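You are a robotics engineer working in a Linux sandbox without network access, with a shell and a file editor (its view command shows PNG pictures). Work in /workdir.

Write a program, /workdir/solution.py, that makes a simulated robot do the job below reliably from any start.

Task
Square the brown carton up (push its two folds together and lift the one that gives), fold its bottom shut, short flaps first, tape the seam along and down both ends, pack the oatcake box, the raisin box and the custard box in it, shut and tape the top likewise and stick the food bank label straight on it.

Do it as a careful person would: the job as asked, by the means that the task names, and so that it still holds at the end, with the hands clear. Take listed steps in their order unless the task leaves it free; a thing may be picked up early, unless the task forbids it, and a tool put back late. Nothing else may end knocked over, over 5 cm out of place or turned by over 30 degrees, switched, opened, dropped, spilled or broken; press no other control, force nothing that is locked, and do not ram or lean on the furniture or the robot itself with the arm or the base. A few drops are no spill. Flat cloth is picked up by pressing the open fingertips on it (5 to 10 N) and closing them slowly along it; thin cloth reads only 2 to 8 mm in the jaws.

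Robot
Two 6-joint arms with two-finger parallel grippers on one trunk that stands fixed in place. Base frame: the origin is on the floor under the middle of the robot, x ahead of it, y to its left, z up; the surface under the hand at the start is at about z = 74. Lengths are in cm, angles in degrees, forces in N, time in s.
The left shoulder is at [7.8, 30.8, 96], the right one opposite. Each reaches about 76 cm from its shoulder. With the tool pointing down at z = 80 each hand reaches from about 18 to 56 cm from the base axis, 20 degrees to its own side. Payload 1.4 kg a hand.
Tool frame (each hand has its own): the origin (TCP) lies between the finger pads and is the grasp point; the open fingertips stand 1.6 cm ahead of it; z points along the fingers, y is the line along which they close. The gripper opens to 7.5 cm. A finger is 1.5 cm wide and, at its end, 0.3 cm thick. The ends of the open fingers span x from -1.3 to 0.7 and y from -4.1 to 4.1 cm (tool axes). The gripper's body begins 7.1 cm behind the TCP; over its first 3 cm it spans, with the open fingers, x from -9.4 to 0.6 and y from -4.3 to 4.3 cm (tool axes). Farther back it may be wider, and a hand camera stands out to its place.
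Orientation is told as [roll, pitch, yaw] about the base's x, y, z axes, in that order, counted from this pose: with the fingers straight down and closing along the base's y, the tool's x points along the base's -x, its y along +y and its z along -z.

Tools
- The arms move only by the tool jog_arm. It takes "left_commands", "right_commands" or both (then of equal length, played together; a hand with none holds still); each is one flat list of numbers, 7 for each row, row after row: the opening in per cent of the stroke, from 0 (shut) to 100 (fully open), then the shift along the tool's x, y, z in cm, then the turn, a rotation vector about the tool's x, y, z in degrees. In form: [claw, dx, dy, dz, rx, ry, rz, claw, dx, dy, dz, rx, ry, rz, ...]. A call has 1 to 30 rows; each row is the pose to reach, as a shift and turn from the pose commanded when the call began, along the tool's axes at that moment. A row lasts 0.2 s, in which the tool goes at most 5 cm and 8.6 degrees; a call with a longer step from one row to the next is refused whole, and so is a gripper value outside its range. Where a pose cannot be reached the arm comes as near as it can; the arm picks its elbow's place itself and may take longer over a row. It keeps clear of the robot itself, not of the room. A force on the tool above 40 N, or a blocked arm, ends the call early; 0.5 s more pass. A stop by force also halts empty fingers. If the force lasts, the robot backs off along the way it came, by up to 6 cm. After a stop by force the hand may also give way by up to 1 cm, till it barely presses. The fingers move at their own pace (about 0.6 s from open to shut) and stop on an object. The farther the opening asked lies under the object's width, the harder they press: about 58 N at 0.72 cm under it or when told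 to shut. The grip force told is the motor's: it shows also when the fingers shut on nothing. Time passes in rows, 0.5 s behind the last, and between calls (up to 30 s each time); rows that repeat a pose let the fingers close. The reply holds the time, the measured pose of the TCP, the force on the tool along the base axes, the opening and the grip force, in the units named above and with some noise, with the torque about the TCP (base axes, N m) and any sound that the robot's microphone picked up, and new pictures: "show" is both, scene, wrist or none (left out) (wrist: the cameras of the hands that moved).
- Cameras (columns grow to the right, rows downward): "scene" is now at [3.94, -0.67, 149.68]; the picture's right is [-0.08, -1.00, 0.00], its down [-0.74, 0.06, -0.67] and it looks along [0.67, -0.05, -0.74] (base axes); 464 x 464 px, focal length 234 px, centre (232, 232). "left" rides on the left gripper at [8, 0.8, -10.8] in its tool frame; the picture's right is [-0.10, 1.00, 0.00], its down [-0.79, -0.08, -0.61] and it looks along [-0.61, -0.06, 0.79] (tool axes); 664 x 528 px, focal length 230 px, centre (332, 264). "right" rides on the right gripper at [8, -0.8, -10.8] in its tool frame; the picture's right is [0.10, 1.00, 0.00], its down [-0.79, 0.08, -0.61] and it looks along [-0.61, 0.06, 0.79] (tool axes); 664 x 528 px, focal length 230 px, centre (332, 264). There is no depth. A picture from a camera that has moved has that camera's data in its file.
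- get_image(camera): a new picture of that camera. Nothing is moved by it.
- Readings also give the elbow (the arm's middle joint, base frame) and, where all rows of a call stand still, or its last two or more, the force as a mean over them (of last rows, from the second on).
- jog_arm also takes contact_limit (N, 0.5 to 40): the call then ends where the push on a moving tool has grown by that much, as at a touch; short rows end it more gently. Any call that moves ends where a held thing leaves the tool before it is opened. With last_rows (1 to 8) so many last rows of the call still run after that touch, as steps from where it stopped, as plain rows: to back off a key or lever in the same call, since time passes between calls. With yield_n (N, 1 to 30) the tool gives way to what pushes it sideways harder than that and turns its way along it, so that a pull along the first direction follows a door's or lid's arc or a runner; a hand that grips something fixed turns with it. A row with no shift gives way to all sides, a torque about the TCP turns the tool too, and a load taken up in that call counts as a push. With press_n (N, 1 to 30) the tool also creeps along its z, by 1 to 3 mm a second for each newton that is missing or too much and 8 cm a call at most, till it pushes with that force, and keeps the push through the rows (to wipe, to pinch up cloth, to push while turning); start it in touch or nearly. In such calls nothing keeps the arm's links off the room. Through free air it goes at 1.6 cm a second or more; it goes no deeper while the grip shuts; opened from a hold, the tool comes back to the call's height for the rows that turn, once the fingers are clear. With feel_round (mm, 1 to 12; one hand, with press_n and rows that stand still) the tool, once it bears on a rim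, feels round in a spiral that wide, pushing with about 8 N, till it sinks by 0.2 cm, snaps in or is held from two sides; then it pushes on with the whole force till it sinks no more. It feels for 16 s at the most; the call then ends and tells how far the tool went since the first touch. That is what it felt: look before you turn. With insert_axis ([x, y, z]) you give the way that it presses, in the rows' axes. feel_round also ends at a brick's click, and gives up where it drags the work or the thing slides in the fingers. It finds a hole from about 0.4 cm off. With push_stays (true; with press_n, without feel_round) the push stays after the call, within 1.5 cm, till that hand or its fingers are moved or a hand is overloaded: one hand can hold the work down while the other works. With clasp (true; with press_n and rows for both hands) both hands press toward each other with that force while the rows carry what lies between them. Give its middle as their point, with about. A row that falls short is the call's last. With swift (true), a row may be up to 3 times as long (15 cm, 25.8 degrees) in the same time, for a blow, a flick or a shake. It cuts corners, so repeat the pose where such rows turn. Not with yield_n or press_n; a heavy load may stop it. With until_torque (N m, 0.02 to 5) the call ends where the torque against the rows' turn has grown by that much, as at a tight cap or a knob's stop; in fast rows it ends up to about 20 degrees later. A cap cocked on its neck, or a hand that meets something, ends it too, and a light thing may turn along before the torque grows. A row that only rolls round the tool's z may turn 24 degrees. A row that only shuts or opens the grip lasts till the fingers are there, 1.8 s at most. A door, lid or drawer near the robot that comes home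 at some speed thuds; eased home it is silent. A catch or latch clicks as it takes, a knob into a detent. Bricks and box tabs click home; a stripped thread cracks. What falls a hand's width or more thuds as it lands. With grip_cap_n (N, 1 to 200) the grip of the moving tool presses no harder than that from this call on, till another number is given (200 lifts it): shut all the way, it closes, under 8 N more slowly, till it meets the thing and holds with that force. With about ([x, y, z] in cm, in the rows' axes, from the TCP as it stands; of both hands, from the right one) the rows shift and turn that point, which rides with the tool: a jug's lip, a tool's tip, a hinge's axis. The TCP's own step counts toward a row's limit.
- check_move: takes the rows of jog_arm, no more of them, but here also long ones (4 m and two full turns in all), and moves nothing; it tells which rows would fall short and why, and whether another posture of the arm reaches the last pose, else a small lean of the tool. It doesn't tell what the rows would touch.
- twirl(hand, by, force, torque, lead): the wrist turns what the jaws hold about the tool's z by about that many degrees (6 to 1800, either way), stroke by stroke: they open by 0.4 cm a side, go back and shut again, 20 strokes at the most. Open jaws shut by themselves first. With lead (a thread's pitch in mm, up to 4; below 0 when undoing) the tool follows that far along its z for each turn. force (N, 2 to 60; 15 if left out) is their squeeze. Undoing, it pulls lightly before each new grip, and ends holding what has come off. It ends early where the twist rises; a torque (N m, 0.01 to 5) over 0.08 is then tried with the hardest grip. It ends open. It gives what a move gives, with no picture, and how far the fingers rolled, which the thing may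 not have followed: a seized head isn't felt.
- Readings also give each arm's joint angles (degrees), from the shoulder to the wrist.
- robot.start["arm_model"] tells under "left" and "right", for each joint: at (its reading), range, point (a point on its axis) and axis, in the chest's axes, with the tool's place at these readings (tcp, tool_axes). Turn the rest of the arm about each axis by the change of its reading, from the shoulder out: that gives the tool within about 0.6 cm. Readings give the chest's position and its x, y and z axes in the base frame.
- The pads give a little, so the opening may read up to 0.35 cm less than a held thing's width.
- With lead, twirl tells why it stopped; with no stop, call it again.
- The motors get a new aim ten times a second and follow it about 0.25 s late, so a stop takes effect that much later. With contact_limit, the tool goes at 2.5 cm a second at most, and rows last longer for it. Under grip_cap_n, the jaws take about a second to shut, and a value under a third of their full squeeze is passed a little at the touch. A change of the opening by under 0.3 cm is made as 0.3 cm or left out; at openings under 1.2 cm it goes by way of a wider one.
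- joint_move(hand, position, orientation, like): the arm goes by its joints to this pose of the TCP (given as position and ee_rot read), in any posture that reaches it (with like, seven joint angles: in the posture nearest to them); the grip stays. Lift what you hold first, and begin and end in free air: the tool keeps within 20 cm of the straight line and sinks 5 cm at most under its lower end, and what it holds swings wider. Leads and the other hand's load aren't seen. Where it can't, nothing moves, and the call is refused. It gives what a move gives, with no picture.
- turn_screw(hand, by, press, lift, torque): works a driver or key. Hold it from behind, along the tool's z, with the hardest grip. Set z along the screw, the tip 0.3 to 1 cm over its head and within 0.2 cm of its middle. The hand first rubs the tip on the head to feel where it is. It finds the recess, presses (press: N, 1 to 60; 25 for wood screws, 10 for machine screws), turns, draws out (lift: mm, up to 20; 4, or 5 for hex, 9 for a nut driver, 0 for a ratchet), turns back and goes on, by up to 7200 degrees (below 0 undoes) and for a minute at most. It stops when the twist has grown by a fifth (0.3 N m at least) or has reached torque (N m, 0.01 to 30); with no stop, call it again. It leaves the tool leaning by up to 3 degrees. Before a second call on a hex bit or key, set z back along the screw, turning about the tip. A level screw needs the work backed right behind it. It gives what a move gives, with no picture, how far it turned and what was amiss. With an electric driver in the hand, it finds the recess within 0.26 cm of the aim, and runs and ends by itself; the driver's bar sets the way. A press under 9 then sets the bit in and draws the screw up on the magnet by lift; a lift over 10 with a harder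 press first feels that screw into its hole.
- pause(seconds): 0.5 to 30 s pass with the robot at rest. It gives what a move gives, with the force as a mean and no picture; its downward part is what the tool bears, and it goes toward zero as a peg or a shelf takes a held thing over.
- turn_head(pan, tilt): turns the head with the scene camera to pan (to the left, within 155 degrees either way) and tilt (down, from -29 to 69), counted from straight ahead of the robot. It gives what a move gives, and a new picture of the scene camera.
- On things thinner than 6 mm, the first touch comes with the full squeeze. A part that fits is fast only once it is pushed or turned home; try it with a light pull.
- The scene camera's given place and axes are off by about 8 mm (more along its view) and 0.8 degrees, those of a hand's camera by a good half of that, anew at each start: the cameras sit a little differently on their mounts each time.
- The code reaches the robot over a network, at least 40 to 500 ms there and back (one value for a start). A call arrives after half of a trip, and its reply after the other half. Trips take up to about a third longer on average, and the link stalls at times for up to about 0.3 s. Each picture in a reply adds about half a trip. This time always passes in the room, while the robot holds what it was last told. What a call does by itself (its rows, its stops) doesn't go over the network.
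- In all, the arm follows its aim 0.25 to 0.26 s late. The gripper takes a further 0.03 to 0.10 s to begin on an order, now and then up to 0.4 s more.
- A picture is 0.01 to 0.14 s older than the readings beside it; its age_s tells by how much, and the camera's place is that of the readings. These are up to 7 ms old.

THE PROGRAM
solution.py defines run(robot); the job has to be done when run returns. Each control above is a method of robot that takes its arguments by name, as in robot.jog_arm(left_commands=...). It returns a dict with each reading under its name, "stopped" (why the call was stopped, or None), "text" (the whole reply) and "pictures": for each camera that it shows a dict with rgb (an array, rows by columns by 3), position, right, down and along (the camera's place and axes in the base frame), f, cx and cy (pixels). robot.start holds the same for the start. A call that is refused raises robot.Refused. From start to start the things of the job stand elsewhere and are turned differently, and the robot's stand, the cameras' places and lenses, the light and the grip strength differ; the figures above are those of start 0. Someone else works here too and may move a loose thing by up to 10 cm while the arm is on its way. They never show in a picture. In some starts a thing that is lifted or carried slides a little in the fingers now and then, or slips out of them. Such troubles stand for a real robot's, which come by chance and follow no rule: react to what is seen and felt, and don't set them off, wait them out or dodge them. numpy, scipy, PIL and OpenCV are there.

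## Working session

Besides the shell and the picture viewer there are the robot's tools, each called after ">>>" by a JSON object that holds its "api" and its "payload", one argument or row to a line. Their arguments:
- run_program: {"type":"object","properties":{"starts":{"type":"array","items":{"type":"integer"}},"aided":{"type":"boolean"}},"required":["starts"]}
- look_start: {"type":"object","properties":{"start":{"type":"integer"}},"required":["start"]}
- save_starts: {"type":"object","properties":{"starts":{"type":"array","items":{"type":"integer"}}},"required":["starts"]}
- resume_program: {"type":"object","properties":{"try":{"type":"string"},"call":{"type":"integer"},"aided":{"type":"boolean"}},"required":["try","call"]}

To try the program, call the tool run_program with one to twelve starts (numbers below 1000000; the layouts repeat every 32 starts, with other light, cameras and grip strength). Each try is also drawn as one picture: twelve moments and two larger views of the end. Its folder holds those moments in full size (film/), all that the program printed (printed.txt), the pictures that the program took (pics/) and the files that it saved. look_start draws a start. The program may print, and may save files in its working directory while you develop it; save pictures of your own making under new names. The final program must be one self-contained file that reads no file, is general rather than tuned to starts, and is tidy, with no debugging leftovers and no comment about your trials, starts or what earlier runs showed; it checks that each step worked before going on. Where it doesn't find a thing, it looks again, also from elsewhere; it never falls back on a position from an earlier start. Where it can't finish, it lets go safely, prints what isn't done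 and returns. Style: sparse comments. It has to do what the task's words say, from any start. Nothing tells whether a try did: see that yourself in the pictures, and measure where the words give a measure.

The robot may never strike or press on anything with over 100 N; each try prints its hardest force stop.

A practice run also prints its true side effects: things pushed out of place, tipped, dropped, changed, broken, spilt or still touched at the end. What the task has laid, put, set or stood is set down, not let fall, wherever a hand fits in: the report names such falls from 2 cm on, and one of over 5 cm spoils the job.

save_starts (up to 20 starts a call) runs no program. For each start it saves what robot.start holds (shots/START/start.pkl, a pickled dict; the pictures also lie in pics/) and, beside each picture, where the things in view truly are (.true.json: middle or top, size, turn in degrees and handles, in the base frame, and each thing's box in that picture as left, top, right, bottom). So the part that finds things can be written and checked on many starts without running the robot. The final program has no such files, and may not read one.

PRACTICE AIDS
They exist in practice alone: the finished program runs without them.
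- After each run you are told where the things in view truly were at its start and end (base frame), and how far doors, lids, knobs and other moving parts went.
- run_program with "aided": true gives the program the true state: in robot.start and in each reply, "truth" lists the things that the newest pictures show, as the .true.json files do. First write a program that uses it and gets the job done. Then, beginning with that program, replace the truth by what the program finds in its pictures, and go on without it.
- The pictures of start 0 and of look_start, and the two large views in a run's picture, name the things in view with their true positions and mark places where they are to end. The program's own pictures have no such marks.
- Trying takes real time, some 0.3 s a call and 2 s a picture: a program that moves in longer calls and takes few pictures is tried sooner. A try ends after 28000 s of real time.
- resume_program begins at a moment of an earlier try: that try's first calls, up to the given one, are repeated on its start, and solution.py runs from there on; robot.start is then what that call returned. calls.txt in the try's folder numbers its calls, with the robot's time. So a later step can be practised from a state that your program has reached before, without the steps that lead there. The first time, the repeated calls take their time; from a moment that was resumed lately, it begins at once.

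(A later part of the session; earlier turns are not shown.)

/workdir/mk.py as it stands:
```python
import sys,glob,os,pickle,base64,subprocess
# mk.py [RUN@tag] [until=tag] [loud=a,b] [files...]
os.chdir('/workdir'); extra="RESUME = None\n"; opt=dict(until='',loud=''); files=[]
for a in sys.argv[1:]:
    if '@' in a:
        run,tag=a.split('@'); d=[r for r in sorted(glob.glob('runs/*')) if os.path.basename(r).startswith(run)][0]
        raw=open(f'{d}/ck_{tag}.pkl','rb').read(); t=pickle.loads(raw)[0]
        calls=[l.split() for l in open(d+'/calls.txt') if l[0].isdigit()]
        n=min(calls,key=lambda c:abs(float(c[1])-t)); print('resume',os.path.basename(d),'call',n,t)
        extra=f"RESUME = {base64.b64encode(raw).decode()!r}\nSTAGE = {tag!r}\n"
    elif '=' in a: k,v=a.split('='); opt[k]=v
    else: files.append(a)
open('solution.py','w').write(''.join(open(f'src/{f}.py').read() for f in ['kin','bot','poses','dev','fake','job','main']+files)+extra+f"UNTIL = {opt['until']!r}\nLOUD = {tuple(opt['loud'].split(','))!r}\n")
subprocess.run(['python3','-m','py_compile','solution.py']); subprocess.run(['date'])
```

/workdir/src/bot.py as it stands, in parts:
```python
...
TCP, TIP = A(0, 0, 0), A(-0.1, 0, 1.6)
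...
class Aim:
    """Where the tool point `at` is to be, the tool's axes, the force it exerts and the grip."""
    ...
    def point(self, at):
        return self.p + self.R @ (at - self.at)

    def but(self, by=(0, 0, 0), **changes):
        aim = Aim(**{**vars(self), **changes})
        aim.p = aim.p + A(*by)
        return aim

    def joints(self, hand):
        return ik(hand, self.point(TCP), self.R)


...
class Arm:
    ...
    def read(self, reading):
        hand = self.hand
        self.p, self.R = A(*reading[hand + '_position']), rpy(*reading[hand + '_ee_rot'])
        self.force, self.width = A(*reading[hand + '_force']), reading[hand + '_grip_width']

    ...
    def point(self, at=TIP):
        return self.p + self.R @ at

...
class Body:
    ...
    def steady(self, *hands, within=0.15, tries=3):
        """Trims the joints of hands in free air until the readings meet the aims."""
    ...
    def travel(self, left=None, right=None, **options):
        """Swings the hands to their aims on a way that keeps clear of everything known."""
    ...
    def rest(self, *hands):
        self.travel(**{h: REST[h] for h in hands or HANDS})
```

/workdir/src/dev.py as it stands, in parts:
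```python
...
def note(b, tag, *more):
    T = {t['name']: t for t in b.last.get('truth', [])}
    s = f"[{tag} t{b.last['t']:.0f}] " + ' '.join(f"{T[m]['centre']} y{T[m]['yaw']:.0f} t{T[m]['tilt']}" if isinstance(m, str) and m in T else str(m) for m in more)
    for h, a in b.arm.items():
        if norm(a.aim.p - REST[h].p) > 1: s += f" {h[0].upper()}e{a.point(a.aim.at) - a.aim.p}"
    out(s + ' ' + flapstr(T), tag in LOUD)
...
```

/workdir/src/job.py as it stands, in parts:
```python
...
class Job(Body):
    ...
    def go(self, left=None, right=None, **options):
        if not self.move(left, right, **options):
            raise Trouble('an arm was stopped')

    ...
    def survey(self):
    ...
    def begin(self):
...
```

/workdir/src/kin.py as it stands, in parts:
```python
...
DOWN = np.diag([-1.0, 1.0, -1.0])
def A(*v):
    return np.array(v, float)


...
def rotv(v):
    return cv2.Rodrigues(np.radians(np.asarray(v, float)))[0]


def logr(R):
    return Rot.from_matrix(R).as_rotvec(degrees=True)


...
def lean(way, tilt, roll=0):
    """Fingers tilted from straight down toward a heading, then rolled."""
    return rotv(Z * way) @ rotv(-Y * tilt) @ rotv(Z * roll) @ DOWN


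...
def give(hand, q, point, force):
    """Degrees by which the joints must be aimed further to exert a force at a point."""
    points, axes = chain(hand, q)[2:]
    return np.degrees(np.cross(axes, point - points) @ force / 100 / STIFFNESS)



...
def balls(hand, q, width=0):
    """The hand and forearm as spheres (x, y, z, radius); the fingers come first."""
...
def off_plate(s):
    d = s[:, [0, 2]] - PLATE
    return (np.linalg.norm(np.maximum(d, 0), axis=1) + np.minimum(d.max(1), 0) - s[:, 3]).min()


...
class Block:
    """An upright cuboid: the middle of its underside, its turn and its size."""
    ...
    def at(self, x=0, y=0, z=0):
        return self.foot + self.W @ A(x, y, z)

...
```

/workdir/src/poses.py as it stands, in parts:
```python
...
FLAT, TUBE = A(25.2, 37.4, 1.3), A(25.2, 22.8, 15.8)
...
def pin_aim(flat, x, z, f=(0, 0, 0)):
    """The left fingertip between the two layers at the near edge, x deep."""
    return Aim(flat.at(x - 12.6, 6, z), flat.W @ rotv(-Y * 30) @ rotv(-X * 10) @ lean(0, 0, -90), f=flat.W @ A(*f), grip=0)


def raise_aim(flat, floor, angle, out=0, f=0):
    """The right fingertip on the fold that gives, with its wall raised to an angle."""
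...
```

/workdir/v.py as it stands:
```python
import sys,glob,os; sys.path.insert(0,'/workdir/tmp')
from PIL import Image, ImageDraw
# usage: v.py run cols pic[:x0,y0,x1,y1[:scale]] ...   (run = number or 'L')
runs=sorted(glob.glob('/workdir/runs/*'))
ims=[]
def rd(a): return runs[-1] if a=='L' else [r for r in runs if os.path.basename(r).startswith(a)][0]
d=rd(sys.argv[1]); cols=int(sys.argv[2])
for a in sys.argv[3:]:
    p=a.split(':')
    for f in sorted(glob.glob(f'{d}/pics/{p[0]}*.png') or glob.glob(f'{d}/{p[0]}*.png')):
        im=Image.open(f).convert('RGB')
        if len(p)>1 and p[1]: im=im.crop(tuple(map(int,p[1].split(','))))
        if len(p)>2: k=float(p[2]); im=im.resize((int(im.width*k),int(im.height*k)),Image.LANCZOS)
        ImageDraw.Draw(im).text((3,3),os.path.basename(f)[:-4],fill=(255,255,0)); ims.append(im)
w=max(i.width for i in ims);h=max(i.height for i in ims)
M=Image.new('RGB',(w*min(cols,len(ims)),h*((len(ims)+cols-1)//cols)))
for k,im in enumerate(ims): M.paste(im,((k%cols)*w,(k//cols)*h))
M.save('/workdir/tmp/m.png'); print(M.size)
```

```bash
cd /workdir && python3 v.py 057 2 '005_scene::1.6' '074_scene::1.6'
```

```text
(1484, 742)
```

View /workdir/tmp/m.png

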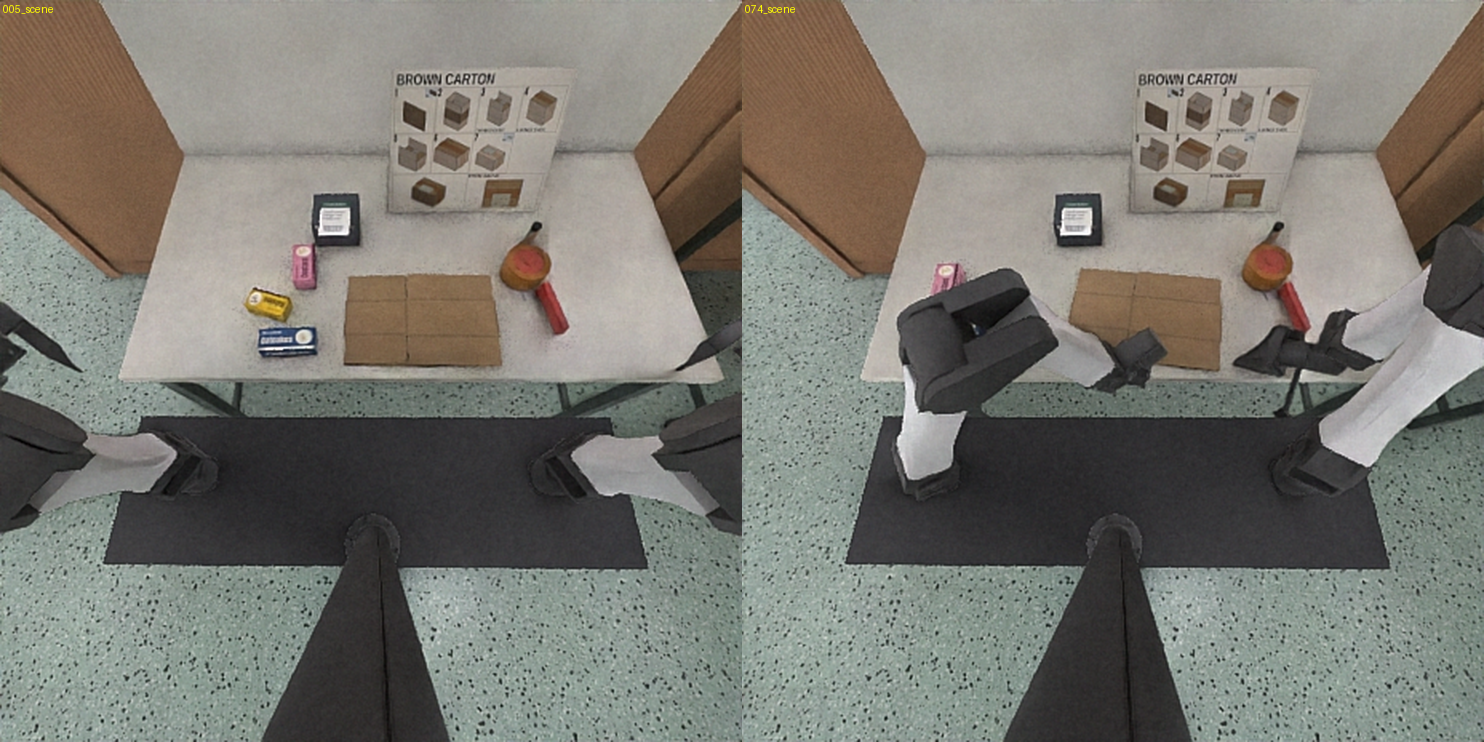

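```bash
cd /workdir && cat tmp/gk.py; cat > tmp/t5.py <<'E'
import sys; sys.path.insert(0,'tmp')
exec(open('src/kin.py').read()+open('src/bot.py').read()+open('src/poses.py').read())
np.set_printoptions(precision=1,suppress=True,linewidth=200)
def ra(flat,a,ln,out=0,tl=48):
    aim=raise_aim(flat,0.2,a,out)
    return aim.but(R=flat.W@rotv(X * np.interp(a, [0, 30, 80, 140], [tl, tl-3, 25, 20])) @ lean(0, np.interp(a, [30, 100], [ln, 5])))
for x,y,yaw in((43.8,-11.5,0),(44.4,-7.3,-7),(40,-12,0),(36,-12,0),(50,-25,0),(50,-8,0)):
    flat=Block((x,y,74),yaw,FLAT)
    for ln in(22,10,0,-10):
        s=''
        for a in(0,30,60,90,140):
            aim=ra(flat,a,ln); q,m=aim.joints('right'); B=balls('right',q); s+=f' | {m:4.0f} {off_plate(B):4.1f} {(B[12:,2]-B[12:,3]).min()-74:4.1f}'
        print(x,y,yaw,ln,s)
    for p in(30,22):
        aim=pin_aim(flat,-1.8,0); aim=aim.but(R=flat.W @ rotv(-Y * p) @ rotv(-X * 10) @ lean(0, 0, -90)); q,m=aim.joints('left'); print('   pin',p,round(m),round(off_plate(balls('left',q)),1),q)
E
python3 tmp/t5.py; head -c 1500 src/exp3.py; echo; head -c 1500 src/exp5.py
```

```text
import sys,json; sys.path.insert(0,'src')
from kin import *
np.set_printoptions(precision=0,suppress=True,linewidth=200)
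def truth(n):
    T={}
    for c in ['left','right','scene']:
        for t in json.load(open(f'/workdir/shots/{n}/pics/000_{c}.true.json'))['things']: T[t['name']]=t
    return T
if __name__=='__main__':
  for n in range(32):
    T=truth(n); g=T.get('red tape gun'); c=T['brown carton']
    if not g: print(n,'nogun'); continue
    a=np.radians(g['yaw']+10); xg=A(np.cos(a),np.sin(a),0); p=A(*g['handles'][0])+2*xg
    s=f"{n:2d} c{A(*c['centre'][:2])} {c['yaw']:4.0f} h{p[:2]} {g['yaw']:4.0f} |"
    for sg in (1,-1):
        for gam in (90,60,45,30):
            z=np.cos(np.radians(gam))*xg-np.sin(np.radians(gam))*Z
            q,m=ik('right',p,frame(z,sg*(xg+Z*(gam<90))))
            s+=f" {m:4.0f}"
        s+=' |'
    print(s)
43.8 -11.5 0 22  |   36  3.0  2.3 |   39  3.4  9.3 |   51 10.0 15.9 |   43 17.6 19.1 |   45 17.8 15.0
43.8 -11.5 0 10  |   41  5.1  2.5 |   43  5.6  9.5 |   48 11.6 16.0 |   41 18.1 19.1 |   45 17.8 15.0
43.8 -11.5 0 0  |   40  7.3  2.5 |   36  7.8  9.5 |   40 12.9 16.0 |   38 18.5 19.1 |   45 17.8 15.0
43.8 -11.5 0 -10  |   26  9.7  1.5 |   23 10.2  8.5 |   32 14.3 15.5 |   36 18.8 19.1 |   45 17.8 15.0
   pin 30 65 1.9 [ 69.   41.7 109.8   6.8 113.4 -28.3]
   pin 22 69 4.5 [ 65.9  41.7 105.8  13.8 105.4 -28.6]
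44.4 -7.3 -7 22  |   24  0.7  2.3 |   23  1.4  9.3 |   43  9.0 15.9 |   49 17.3 19.1 |   44 18.6 15.0
44.4 -7.3 -7 10  |   39  2.6  2.5 |   37  3.4  9.5 |   51 10.5 16.0 |   46 17.7 19.1 |   44 18.6 15.0
44.4 -7.3 -7 0  |   41  4.6  2.5 |   43  5.6  9.5 |   53 11.8 16.0 |   44 18.1 19.1 |   44 18.6 15.0
44.4 -7.3 -7 -10  |   43  6.8  1.5 |   41  7.9  8.5 |   45 13.1 15.5 |   42 18.5 19.1 |   44 18.6 15.0
   pin 30 47 3.1 [ 62.4  33.4 127.8  -7.6 107.9 -41.5]
   pin 22 53 5.7 [ 59.2  33.4 122.5   2.5 100.7 -41.8]
40 -12 0 22  |   37 -0.8  2.3 |   33 -0.4  9.3 |   42  7.3 15.9 |   46 14.7 19.1 |   50 14.3 15.0
40 -12 0 10  |   42  1.3  2.5 |   43  2.0  9.5 |   50  8.9 16.0 |   44 15.2 19.1 |   50 14.3 15.0
40 -12 0 0  |   42  3.5  2.5 |   38  4.3  9.5 |   42 10.2 16.0 |   42 15.5 19.1 |   50 14.3 15.0
40 -12 0 -10  |   30  5.9  1.5 |   27  6.7  8.5 |   35 11.5 15.5 |   40 15.9 19.1 |   50 14.3 15.0
   pin 30 63 -0.2 [ 74.5  40.9 111.1   8.7 115.4 -22.5]
   pin 22 67 1.5 [ 71.2  40.4 108.1  14.3 107.1 -23.3]
36 -12 0 22  |   33 -4.8  2.3 |   27 -1.7  9.3 |   34  5.7 15.9 |   49 12.1 19.1 |   55 11.0 15.0
36 -12 0 10  |   43 -2.7  2.5 |   38 -0.0  9.5 |   41  7.0 16.0 |   47 12.5 19.1 |   55 11.0 15.0
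36 -12 0 0  |   45 -0.5  2.5 |   39  1.5  9.5 |   44  8.1 16.0 |   45 12.9 19.1 |   55 11.0 15.0
36 -12 0 -10  |   35  1.9  1.5 |   30  3.5  8.5 |   37  9.3 15.5 |   43 13.3 19.1 |   55 11.0 15.0
   pin 30 61 -4.2 [ 80.4  40.  112.6  10.8 117.2 -16.3]
   pin 22 64 -2.5 [ 76.9  39.  110.7  14.9 108.7 -17.6]
50 -25 0 22  |   36  9.2  2.3 |   37  9.6  9.3 |   35 15.3 15.9 |   25 22.9 19.1 |   33 23.6 15.0
50 -25 0 10  |   17 11.3  2.5 |   18 11.6  9.5 |   25 16.8 16.0 |   22 23.3 19.1 |   33 23.6 15.0
50 -25 0 0  |    1 13.5  2.5 |    4 13.8  9.5 |   16 18.1 16.0 |   20 23.7 19.1 |   33 23.6 15.0
50 -25 0 -10  |  -29 11.9  1.6 |  -11 16.2  8.5 |    7 19.5 15.5 |   17 24.1 19.1 |   33 23.6 15.0
   pin 30 32 7.6 [ 68.   72.   48.2  37.7 113.  -29.3]
   pin 22 20 10.1 [ 65.7  76.7  35.8  48.8 105.4 -28.8]
50 -8 0 22  |   37  9.2  2.3 |   42  9.6  9.3 |   57 15.3 15.9 |   36 22.9 19.1 |   29 22.1 15.0
50 -8 0 10  |   39 11.3  2.5 |   42 11.6  9.5 |   47 16.8 16.0 |   33 23.3 19.1 |   29 22.1 15.0
50 -8 0 0  |   40 13.5  2.5 |   37 13.8  9.5 |   38 18.1 16.0 |   30 23.7 19.1 |   29 22.1 15.0
50 -8 0 -10  |   22 15.9  1.5 |   20 16.2  8.5 |   28 19.5 15.5 |   27 24.1 19.1 |   29 22.1 15.0
   pin 30 63 7.6 [ 58.5  40.8 112.3   1.4 109.2 -38.5]
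   pin 22 68 10.1 [ 55.7  41.3 106.8  10.8 101.9 -38.5]
def run(robot):
    b = Bot(robot)
    O[:] = 5, 10, 0
    RL, RR = rpy(0, -20, -45), spat(30, 48, -1)
    dy = -3.9
    S = lambda p, f=(0, 0, 0), Q=RR: R(p, Q, f, 100, dy)
    b.swing(left=L((40, -15, 80), RL), right=S((28, -42, 82)))
    b.go(left=L((40, -15, 74), RL), right=S((28, -42, 73.7)), step=1.5, hold=1)
    b.go(left=L((40, -15, 75), RL, (0, 0, -20)), right=S((28, -42, 74.0)), step=1.5, hold=1); say(b, 'down', dy)
    b.go(right=S((32, -40, 74.1)), step=0.7, hold=1, show='wrist'); say(b, 'push', dy)
    for x, z in ((33, 76), (34, 78), (36, 80), (39, 81), (42, 80)):
        b.go(right=S((x, -39, z)), step=0.6, hold=1, show='wrist' if z == 80 else 'none'); say(b, 'lift', dy)
    b.way(dict(right=[S((30, -41, 81)), S((27, -46, 84))]), hold=1, show='scene'); say(b, 'free', dy)
    robot.pause(seconds=5); b.last = robot.get_image(camera='scene'); tr(b)

def run(robot):
    b = Bot(robot)
    b.go(left=(b.cmd['left'][0] + A(0, 6, 12), b.cmd['left'][1], 100), right=gun((46, -34, 82), 37))
    b.swing(left=(*view('left', (36, 12, 100), (44, -22, 76), 10), 100), right=gun((52, -38, 80), 37))
    def stroke(p, d, lean, yaw):
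        p = A(*p); d = A(*d)
        b.go(right=gun(p + 5 * Z, lean, yaw=yaw), step=2)
        b.go(right=gun(p, lean, (0, 0, -8), yaw=yaw), step=1, hold=4); say(b, 'press')
        b.go(right=gun(p + d, lean, (0, 0, -8), yaw=yaw), step=0.6, hold=1); say(b, 'drag'); robot.get_image(camera='left')
        b.go(right=gun(p + d + 5 * Z, lean, yaw=yaw), step=1, hold=2); say(b, 'up'); robot.get_image(camera='left')
    stroke((54, -38, 76), (0, 8, 0), 37, 0)
    b.go(right=gun((46, -25, 84), 37, yaw=60))
    stroke((46, -15, 76), (-11, 0, 0), 30, 90)
```

```bash
cd /workdir && cat > src/x1.py <<'E'

def run(robot):
    b = Job(robot); b.begin()
    def check(h, aims):
        p, R = b.arm[h].sent
        rows = [float(v) for a in aims for v in (0, *(R.T @ (a.point(TCP) - p)), *logr(R.T @ a.R))]
        t = robot.check_move(**{h + '_commands': rows})['text']
        return t[:230].replace('\n', ' ')
    F = lambda x: Block((x, -12, 74), 0, FLAT)
    b.travel(pin_aim(F(43), -1.8, 7))
    for p in (30, 22):
        aims = [pin_aim(F(x), -1.8, 0).but(R=rotv(-Y * p) @ rotv(-X * 10) @ lean(0, 0, -90)) for x in range(43, 33, -1)]
        print(p, A(*[off_plate(balls('left', a.joints('left')[0])) for a in aims]), check('left', aims))
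    b.rest()
    b.travel(right=raise_aim(F(44), 0, 0).but(Z * 8))
    aims = [raise_aim(F(x), 0, 0).but(R=rotv(X * 48) @ DOWN) for x in range(43, 33, -1)]
    print(A(*[off_plate(balls('right', a.joints('right')[0])) for a in aims]), check('right', aims))
    b.rest()
    lab = b.label; del b.things['feeder']
    aim = lambda x, z, f=0: Aim(lab.at(x - 3.3, 5, z), lean(-25, 55), f=X * f, grip=0)
    b.travel(aim(-5, 6)); b.go(aim(-2, 4)); b.steady('left')
    b.go([aim(0, 4), aim(0, 4, 4), aim(1.5, 4, 5)], step=0.6, show='both'); note(b, 'x', 'food bank label')
    b.go([aim(-2, 4), aim(-5, 6)]); b.survey(); print(b.see.T['food bank label']['centre'], lab.foot)
E
python3 mk.py loud=x x1
```

```text
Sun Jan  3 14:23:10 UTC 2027
```

>>> {"api": "run_program", "payload": {
  "starts": [17],
  "aided": true
}}

```text
start 17: the program ran to its end; ended at 38 s after 21 calls; force stops 0; side effects: none; picture: runs/058_start17/film.png
truly, at the start (base frame, cm): brown carton middle [32.6, -13.0, 74.2], turned -89.0 degrees; oatcake box middle [25.5, 7.2, 76.0], turned -102.0 degrees; brown carton inside top [28.1, -13.1, 81.8], turned -89.0 degrees; raisin box middle [37.7, 6.2, 75.8], turned -94.0 degrees; custard box middle [53.7, 10.7, 76.1], turned 171.0 degrees; food bank label middle [54.4, -7.9, 81.5], turned -88.0 degrees; brown carton left wall middle [32.5, -9.5, 74.8], turned to 2.0 degrees (shut 90.0, open 0.0); brown carton left bottom flap middle [24.0, -9.6, 74.8], turned to 0.0 degrees (shut 90.0, open 0.0); brown carton front bottom flap middle [23.7, -13.1, 74.2], turned to 0.0 degrees (shut 90.0, open 0.0); brown carton back wall middle [32.8, -28.0, 75.1], turned to 178.0 degrees (shut 90.0, open 0.0); brown carton back bottom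 flap middle [24.0, -28.1, 75.1], turned to 0.0 degrees (shut 90.0, open 0.0); brown carton left top flap middle [41.0, -9.3, 74.8], turned to 0.0 degrees (shut 90.0, open 0.0); brown carton front top flap middle [41.5, -12.8, 74.2], turned to 0.0 degrees (shut 90.0, open 0.0); brown carton back top flap middle [41.7, -27.8, 75.1], turned to 0.0 degrees (shut 90.0, open 0.0); label feeder middle [57.0, -7.8, 77.7], turned -88.0 degrees
truly, at the end (base frame, cm): oatcake box middle [25.5, 7.2, 76.0], turned -102.0 degrees; brown carton inside top [28.1, -13.1, 81.8], turned -89.0 degrees; raisin box middle [39.4, 5.8, 75.8], turned -95.0 degrees; custard box middle [53.7, 10.7, 76.1], turned 171.0 degrees; food bank label middle [54.4, -7.9, 81.5], turned -88.0 degrees; brown carton back bottom flap middle [24.0, -28.1, 75.1], turned to 0.0 degrees (shut 90.0, open 0.0); brown carton back wall middle [32.8, -28.0, 75.1], turned to 178.0 degrees (shut 90.0, open 0.0); red tape gun middle [42.3, -56.1, 76.9], turned 12.0 degrees; brown carton back top flap middle [41.7, -27.8, 75.1], turned to 0.0 degrees (shut 90.0, open 0.0); brown carton front bottom flap middle [23.7, -13.1, 74.2], turned to 0.0 degrees (shut 90.0, open 0.0)
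truly, parts that move: brown carton left wall turns from 90 (shut) to 0 (open) degrees: 2 at the start, 2 to 2 on the way, 2 at the end; brown carton left bottom flap turns from 90 (shut) to 0 (open) degrees: 0 at the start, 0 to 0 on the way, 0 at the end; brown carton front bottom flap turns from 90 (shut) to 0 (open) degrees: 0 at the start, 0 to 0 on the way, 0 at the end; brown carton back wall turns from 90 (shut) to 0 (open) degrees: 178 at the start, 178 to 178 on the way, 178 at the end; brown carton back bottom flap turns from 90 (shut) to 0 (open) degrees: 0 at the start, 0 to 0 on the way, 0 at the end; brown carton left top flap turns from 90 (shut) to 0 (open) degrees: 0 at the start, 0 to 0 on the way, 0 at the end; brown carton front top flap turns from 90 (shut) to 0 (open) degrees: 0 at the start, 0 to 0 on the way, 0 at the end; brown carton back top flap turns from 90 (shut) to 0 (open) degrees: 0 at the start, 0 to 0 on the way, 0 at the end
30 [ 1.3  0.7  0.2 -0.2 -1.2 -2.2 -3.2 -4.2 -4.5 -5.5] left hand would fall short: row 4, 5, 6, 7, 8, 9, 10 (row 4: the arm would meet the robot's body; short by 0.8 cm and 0.0 degrees; no clear posture reaches the last pose from here)
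22 [ 3.8  3.1  2.4  1.5  0.5 -0.5 -1.5 -2.5 -3.4 -4.4] left hand would fall short: row 6, 7, 8, 9, 10 (row 6: the arm would meet the robot's body; short by 1.1 cm and 0.0 degrees; no clear posture reaches the last pose from here)
[ 6.5  5.5  4.5  3.5  2.5  1.5  0.5 -0.5 -1.5 -2.5] right hand would fall short: row 8, 9, 10 (row 8: the arm would meet the robot's body; short by 0.7 cm and 0.0 degrees; no clear posture reaches the last pose from here; it does with the tool turned by [0.0, 10.0, 11.0] degrees ab
[x t32] [54.4, -7.9, 81.5] y-88 t0 Le[-0.9 -0.5 -0.1] lw=2
[54.4, -7.9, 81.5] [54.4 -7.9 74. ]
```

```bash
cd /workdir && grep -ho '{"name": "label feeder"[^}]*}' shots/*/pics/*.true.json | head -3; grep -l '"label feeder"' shots/*/pics/*.true.json | wc -l; cat > tmp/t5.py <<'E'
import sys; sys.path.insert(0,'tmp')
exec(open('src/kin.py').read()+open('src/bot.py').read()+open('src/poses.py').read())
np.set_printoptions(precision=1,suppress=True,linewidth=200)
for x,y,yaw in((43.8,-11.5,0),(40,-12,0),(38.4,-8,0),(38.4,-8,-10),(36,-12,0),(36,-4,0),(36,-20,0)):
    flat=Block((x,y,74),yaw,FLAT)
    for p,sd in((30,10),(22,10),(22,30),(15,30),(15,45)):
        s=''
        for xx,f in((-1.8,(0,0,0)),(-1.8,(0,0,-15)),(1,(0,0,-15)),(1,(3,0,-22))):
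            aim=pin_aim(flat,xx,0,f); aim=aim.but(R=flat.W @ rotv(-Y * p) @ rotv(-X * sd) @ lean(0, 0, -90)); q,m=aim.joints('left'); g=give('left',q,aim.p,aim.f)
            s+=f' | {m:3.0f} {off_plate(balls("left",q+g)):4.1f}'
        print(x,y,yaw,'pin',p,sd,s,g)
E
python3 tmp/t5.py; python3 v.py L 2 '0[12]?_left' 
```

```text
{"name": "label feeder", "centre": [66.6, 5.0, 77.7], "size": [12.0, 11.8, 7.5], "yaw": -90.0, "tilt": 0, "foot_top_z": [74.0, 81.5], "box": [276, 298, 317, 360]}
{"name": "label feeder", "centre": [66.6, 5.0, 77.7], "size": [12.0, 11.8, 7.5], "yaw": -90.0, "tilt": 0, "foot_top_z": [74.0, 81.5], "box": [348, 303, 391, 362]}
{"name": "label feeder", "centre": [66.6, 5.0, 77.7], "size": [12.0, 11.8, 7.5], "yaw": -90.0, "tilt": 0, "foot_top_z": [74.0, 81.5], "box": [235, 181, 264, 211]}
57
43.8 -11.5 0 pin 30 10  |  65  1.9 |  65  0.1 |  66  2.7 |  66  2.8 [-0.8  6.3  3.3  5.6 -8.1  2.1]
43.8 -11.5 0 pin 22 10  |  69  4.5 |  69  2.4 |  73  5.0 |  73  5.2 [-0.8  6.3  3.3  4.  -5.6  1.4]
43.8 -11.5 0 pin 22 30  |  47  4.4 |  47  1.9 |  51  4.4 |  51  3.9 [-0.8  6.4  3.7 13.7 -0.3  1.4]
43.8 -11.5 0 pin 15 30  |  51  6.1 |  51  3.3 |  55  5.8 |  55  5.6 [-0.8  6.4  3.6 11.5  1.8  0.7]
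43.8 -11.5 0 pin 15 45  |  39  6.0 |  39  3.0 |  44  5.5 |  44  5.0 [-0.8  6.3  3.6 16.9  5.5  0.7]
40 -12 0 pin 30 10  |  63 -0.2 |  63 -3.4 |  64 -0.8 |  64 -0.6 [-0.8  6.1  3.1  4.6 -8.4  2.1]
40 -12 0 pin 22 10  |  67  1.5 |  67 -1.0 |  70  1.5 |  70  1.7 [-0.8  6.1  3.2  3.4 -5.7  1.4]
40 -12 0 pin 22 30  |  44  1.0 |  44 -1.5 |  47  1.0 |  47  0.8 [-0.8  6.1  3.6 13.6 -1.   1.4]
40 -12 0 pin 15 30  |  47  2.3 |  47 -0.1 |  51  2.4 |  51  2.3 [-0.8  6.1  3.6 11.8  1.2  0.7]
40 -12 0 pin 15 45  |  35  2.2 |  35 -0.4 |  39  2.1 |  39  1.8 [-0.8  6.1  3.5 17.6  4.7  0.7]
38.4 -8 0 pin 30 10  |  52 -1.8 |  52 -3.1 |  53 -2.3 |  53 -2.2 [-0.7  5.4  2.8  4.5 -8.4  2.1]
38.4 -8 0 pin 22 10  |  55 -0.1 |  55 -1.9 |  57  0.2 |  57  0.1 [-0.7  5.4  2.8  3.4 -5.7  1.4]
38.4 -8 0 pin 22 30  |  33 -0.6 |  33 -2.9 |  36 -0.5 |  36 -0.8 [-0.7  5.5  3.2 13.6 -0.9  1.4]
38.4 -8 0 pin 15 30  |  36  0.7 |  36 -1.6 |  40  0.9 |  40  0.7 [-0.7  5.5  3.2 11.7  1.3  0.7]
38.4 -8 0 pin 15 45  |  24  0.6 |  24 -1.9 |  28  0.6 |  28  0.2 [-0.7  5.4  3.  17.4  5.   0.7]
38.4 -8 -10 pin 30 10  |  41 -0.8 |  41 -3.1 |  44 -1.4 |  44 -1.4 [-0.6  5.1  2.7  7.2 -7.5  2.1]
38.4 -8 -10 pin 22 10  |  45  0.3 |  45 -1.9 |  49  0.6 |  49  0.5 [-0.6  5.2  2.7  5.  -5.2  1.4]
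38.4 -8 -10 pin 22 30  |  28  0.4 |  28 -2.3 |  33  0.1 |  33 -0.2 [-0.6  5.2  3.  13.5  1.1  1.4]
38.4 -8 -10 pin 15 30  |  33  1.6 |  33 -0.9 |  38  1.6 |  38  1.5 [-0.6  5.2  3.  10.6  3.   0.7]
38.4 -8 -10 pin 15 45  |  24  2.1 |  24 -0.5 |  30  2.0 |  30  1.9 [-0.6  5.1  2.6 14.3  7.7  0.7]
36 -12 0 pin 30 10  |  61 -4.2 |  61 -5.2 |  62 -3.3 |  62 -4.3 [-0.8  5.8  3.   3.4 -8.6  2.1]
36 -12 0 pin 22 10  |  64 -2.5 |  64 -4.0 |  66 -1.9 |  66 -2.0 [-0.8  5.8  3.   2.7 -5.8  1.4]
36 -12 0 pin 22 30  |  41 -3.0 |  41 -4.9 |  43 -2.5 |  43 -2.6 [-0.8  5.8  3.5 13.4 -1.8  1.4]
36 -12 0 pin 15 30  |  43 -1.7 |  43 -3.6 |  46 -1.1 |  46 -1.1 [-0.8  5.9  3.5 12.   0.6  0.7]
36 -12 0 pin 15 45  |  30 -1.8 |  30 -3.9 |  33 -1.4 |  33 -1.7 [-0.8  5.8  3.4 18.3  3.7  0.7]
36 -4 0 pin 30 10  |  41 -4.2 |  41 -5.3 |  42 -2.8 |  42 -3.0 [-0.6  4.6  2.4  4.2 -8.5  2.1]
36 -4 0 pin 22 10  |  43 -2.5 |  43 -4.1 |  45 -1.6 |  45 -1.7 [-0.6  4.7  2.5  3.2 -5.7  1.4]
36 -4 0 pin 22 30  |  22 -3.0 |  22 -5.1 |  25 -2.7 |  25 -3.0 [-0.6  4.7  2.8 13.6 -1.   1.4]
36 -4 0 pin 15 30  |  25 -1.7 |  25 -3.8 |  28 -1.4 |  28 -1.5 [-0.6  4.7  2.9 11.7  1.4  0.7]
36 -4 0 pin 15 45  |  13 -1.8 |  13 -4.1 |  17 -1.6 |  17 -1.9 [-0.6  4.7  2.5 17.2  5.2  0.7]
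36 -20 0 pin 30 10  |  60 -4.2 |  60 -5.2 |  61 -4.5 |  61 -4.0 [-0.9  7.   3.6  2.9 -8.7  2.1]
36 -20 0 pin 22 10  |  59 -2.5 |  59 -3.9 |  60 -2.2 |  60 -1.7 [-0.9  7.   3.6  2.3 -5.8  1.4]
36 -20 0 pin 22 30  |  62 -3.0 |  62 -4.7 |  64 -2.4 |  64 -2.2 [-0.9  7.   4.1 13.1 -2.3  1.4]
36 -20 0 pin 15 30  |  64 -1.7 |  64 -3.4 |  67 -1.0 |  67 -0.7 [-0.9  7.   4.1 12.   0.1  0.7]
36 -20 0 pin 15 45  |  49 -1.8 |  49 -3.7 |  52 -1.2 |  52 -1.3 [-0.9  7.   4.2 18.8  2.9  0.7]
(664, 528)
```

```bash
cd /workdir && cat > src/x1.py <<'E'

def run(robot):
    b = Job(robot); b.begin()
    lab = b.label; del b.things['feeder']
    aim = lambda x, z, f=0: Aim(lab.at(x - 3.3, -5, z), lean(15, 50), f=X * f, grip=0)
    b.travel(right=aim(-5, 6)); b.go(right=aim(-2, 3.5)); b.steady('right')
    for f in (0, 6, 10, 14):
        b.go(right=aim(0, 3.5, f), step=0.6); note(b, 'x', f)
        if b.right.point()[0] > b.right.aim.p[0] + 1.5: break
    b.go(right=[aim(-2, 4), aim(-5, 6)]); b.survey(); print(b.see.T['food bank label']['centre'], lab.foot)
E
python3 mk.py loud=x x1
```

```text
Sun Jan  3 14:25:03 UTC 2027
```

>>> {"api": "run_program", "payload": {
  "starts": [17],
  "aided": true
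}}

```text
start 17: the program ran to its end; ended at 22 s after 15 calls; force stops 0; side effects: none; picture: runs/059_start17/film.png
truly, at the start (base frame, cm): brown carton middle [32.6, -13.0, 74.2], turned -89.0 degrees; oatcake box middle [25.5, 7.2, 76.0], turned -102.0 degrees; brown carton inside top [28.1, -13.1, 81.8], turned -89.0 degrees; raisin box middle [37.7, 6.2, 75.8], turned -94.0 degrees; custard box middle [53.7, 10.7, 76.1], turned 171.0 degrees; food bank label middle [54.4, -7.9, 81.5], turned -88.0 degrees; brown carton left wall middle [32.5, -9.5, 74.8], turned to 2.0 degrees (shut 90.0, open 0.0); brown carton left bottom flap middle [24.0, -9.6, 74.8], turned to 0.0 degrees (shut 90.0, open 0.0); brown carton front bottom flap middle [23.7, -13.1, 74.2], turned to 0.0 degrees (shut 90.0, open 0.0); brown carton back wall middle [32.8, -28.0, 75.1], turned to 178.0 degrees (shut 90.0, open 0.0); brown carton back bottom flap middle [24.0, -28.1, 75.1], turned to 0.0 degrees (shut 90.0, open 0.0); brown carton left top flap middle [41.0, -9.3, 74.8], turned to 0.0 degrees (shut 90.0, open 0.0); brown carton front top flap middle [41.5, -12.8, 74.2], turned to 0.0 degrees (shut 90.0, open 0.0); brown carton back top flap middle [41.7, -27.8, 75.1], turned to 0.0 degrees (shut 90.0, open 0.0); label feeder middle [57.0, -7.8, 77.7], turned -88.0 degrees
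truly, at the end (base frame, cm): brown carton middle [32.6, -13.0, 74.2], turned -89.0 degrees; oatcake box middle [25.5, 7.2, 76.0], turned -102.0 degrees; brown carton inside top [28.1, -13.1, 81.8], turned -89.0 degrees; raisin box middle [37.7, 6.2, 75.8], turned -94.0 degrees; custard box middle [53.7, 10.7, 76.1], turned 171.0 degrees; food bank label middle [55.6, -9.1, 81.5], turned -79.0 degrees; brown carton back bottom flap middle [24.0, -28.1, 75.1], turned to 0.0 degrees (shut 90.0, open 0.0); brown carton back wall middle [32.8, -28.0, 75.1], turned to 178.0 degrees (shut 90.0, open 0.0); red tape gun middle [42.3, -56.1, 76.9], turned 12.0 degrees; brown carton back top flap middle [41.7, -27.8, 75.1], turned to 0.0 degrees (shut 90.0, open 0.0); brown carton front bottom flap middle [23.7, -13.1, 74.2], turned to 0.0 degrees (shut 90.0, open 0.0)
truly, parts that move: brown carton left wall turns from 90 (shut) to 0 (open) degrees: 2 at the start, 2 to 2 on the way, 2 at the end; brown carton left bottom flap turns from 90 (shut) to 0 (open) degrees: 0 at the start, 0 to 0 on the way, 0 at the end; brown carton front bottom flap turns from 90 (shut) to 0 (open) degrees: 0 at the start, 0 to 0 on the way, 0 at the end; brown carton back wall turns from 90 (shut) to 0 (open) degrees: 178 at the start, 178 to 178 on the way, 178 at the end; brown carton back bottom flap turns from 90 (shut) to 0 (open) degrees: 0 at the start, 0 to 0 on the way, 0 at the end; brown carton left top flap turns from 90 (shut) to 0 (open) degrees: 0 at the start, 0 to 0 on the way, 0 at the end; brown carton front top flap turns from 90 (shut) to 0 (open) degrees: 0 at the start, 0 to 0 on the way, 0 at the end; brown carton back top flap turns from 90 (shut) to 0 (open) degrees: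 0 at the start, 0 to 0 on the way, 0 at the end
[x t13] 0 Re[0.1 -0.1 -0. ] lw=2
[x t14] 6 Re[0.5 -0.2 0.3] lw=2
[x t15] 10 Re[0.9 -0.4 0.5] lw=2
[x t16] 14 Re[2.2 -1.5 1.6] lw=2
[55.6, -9.1, 81.5] [54.4 -7.9 74. ]
```

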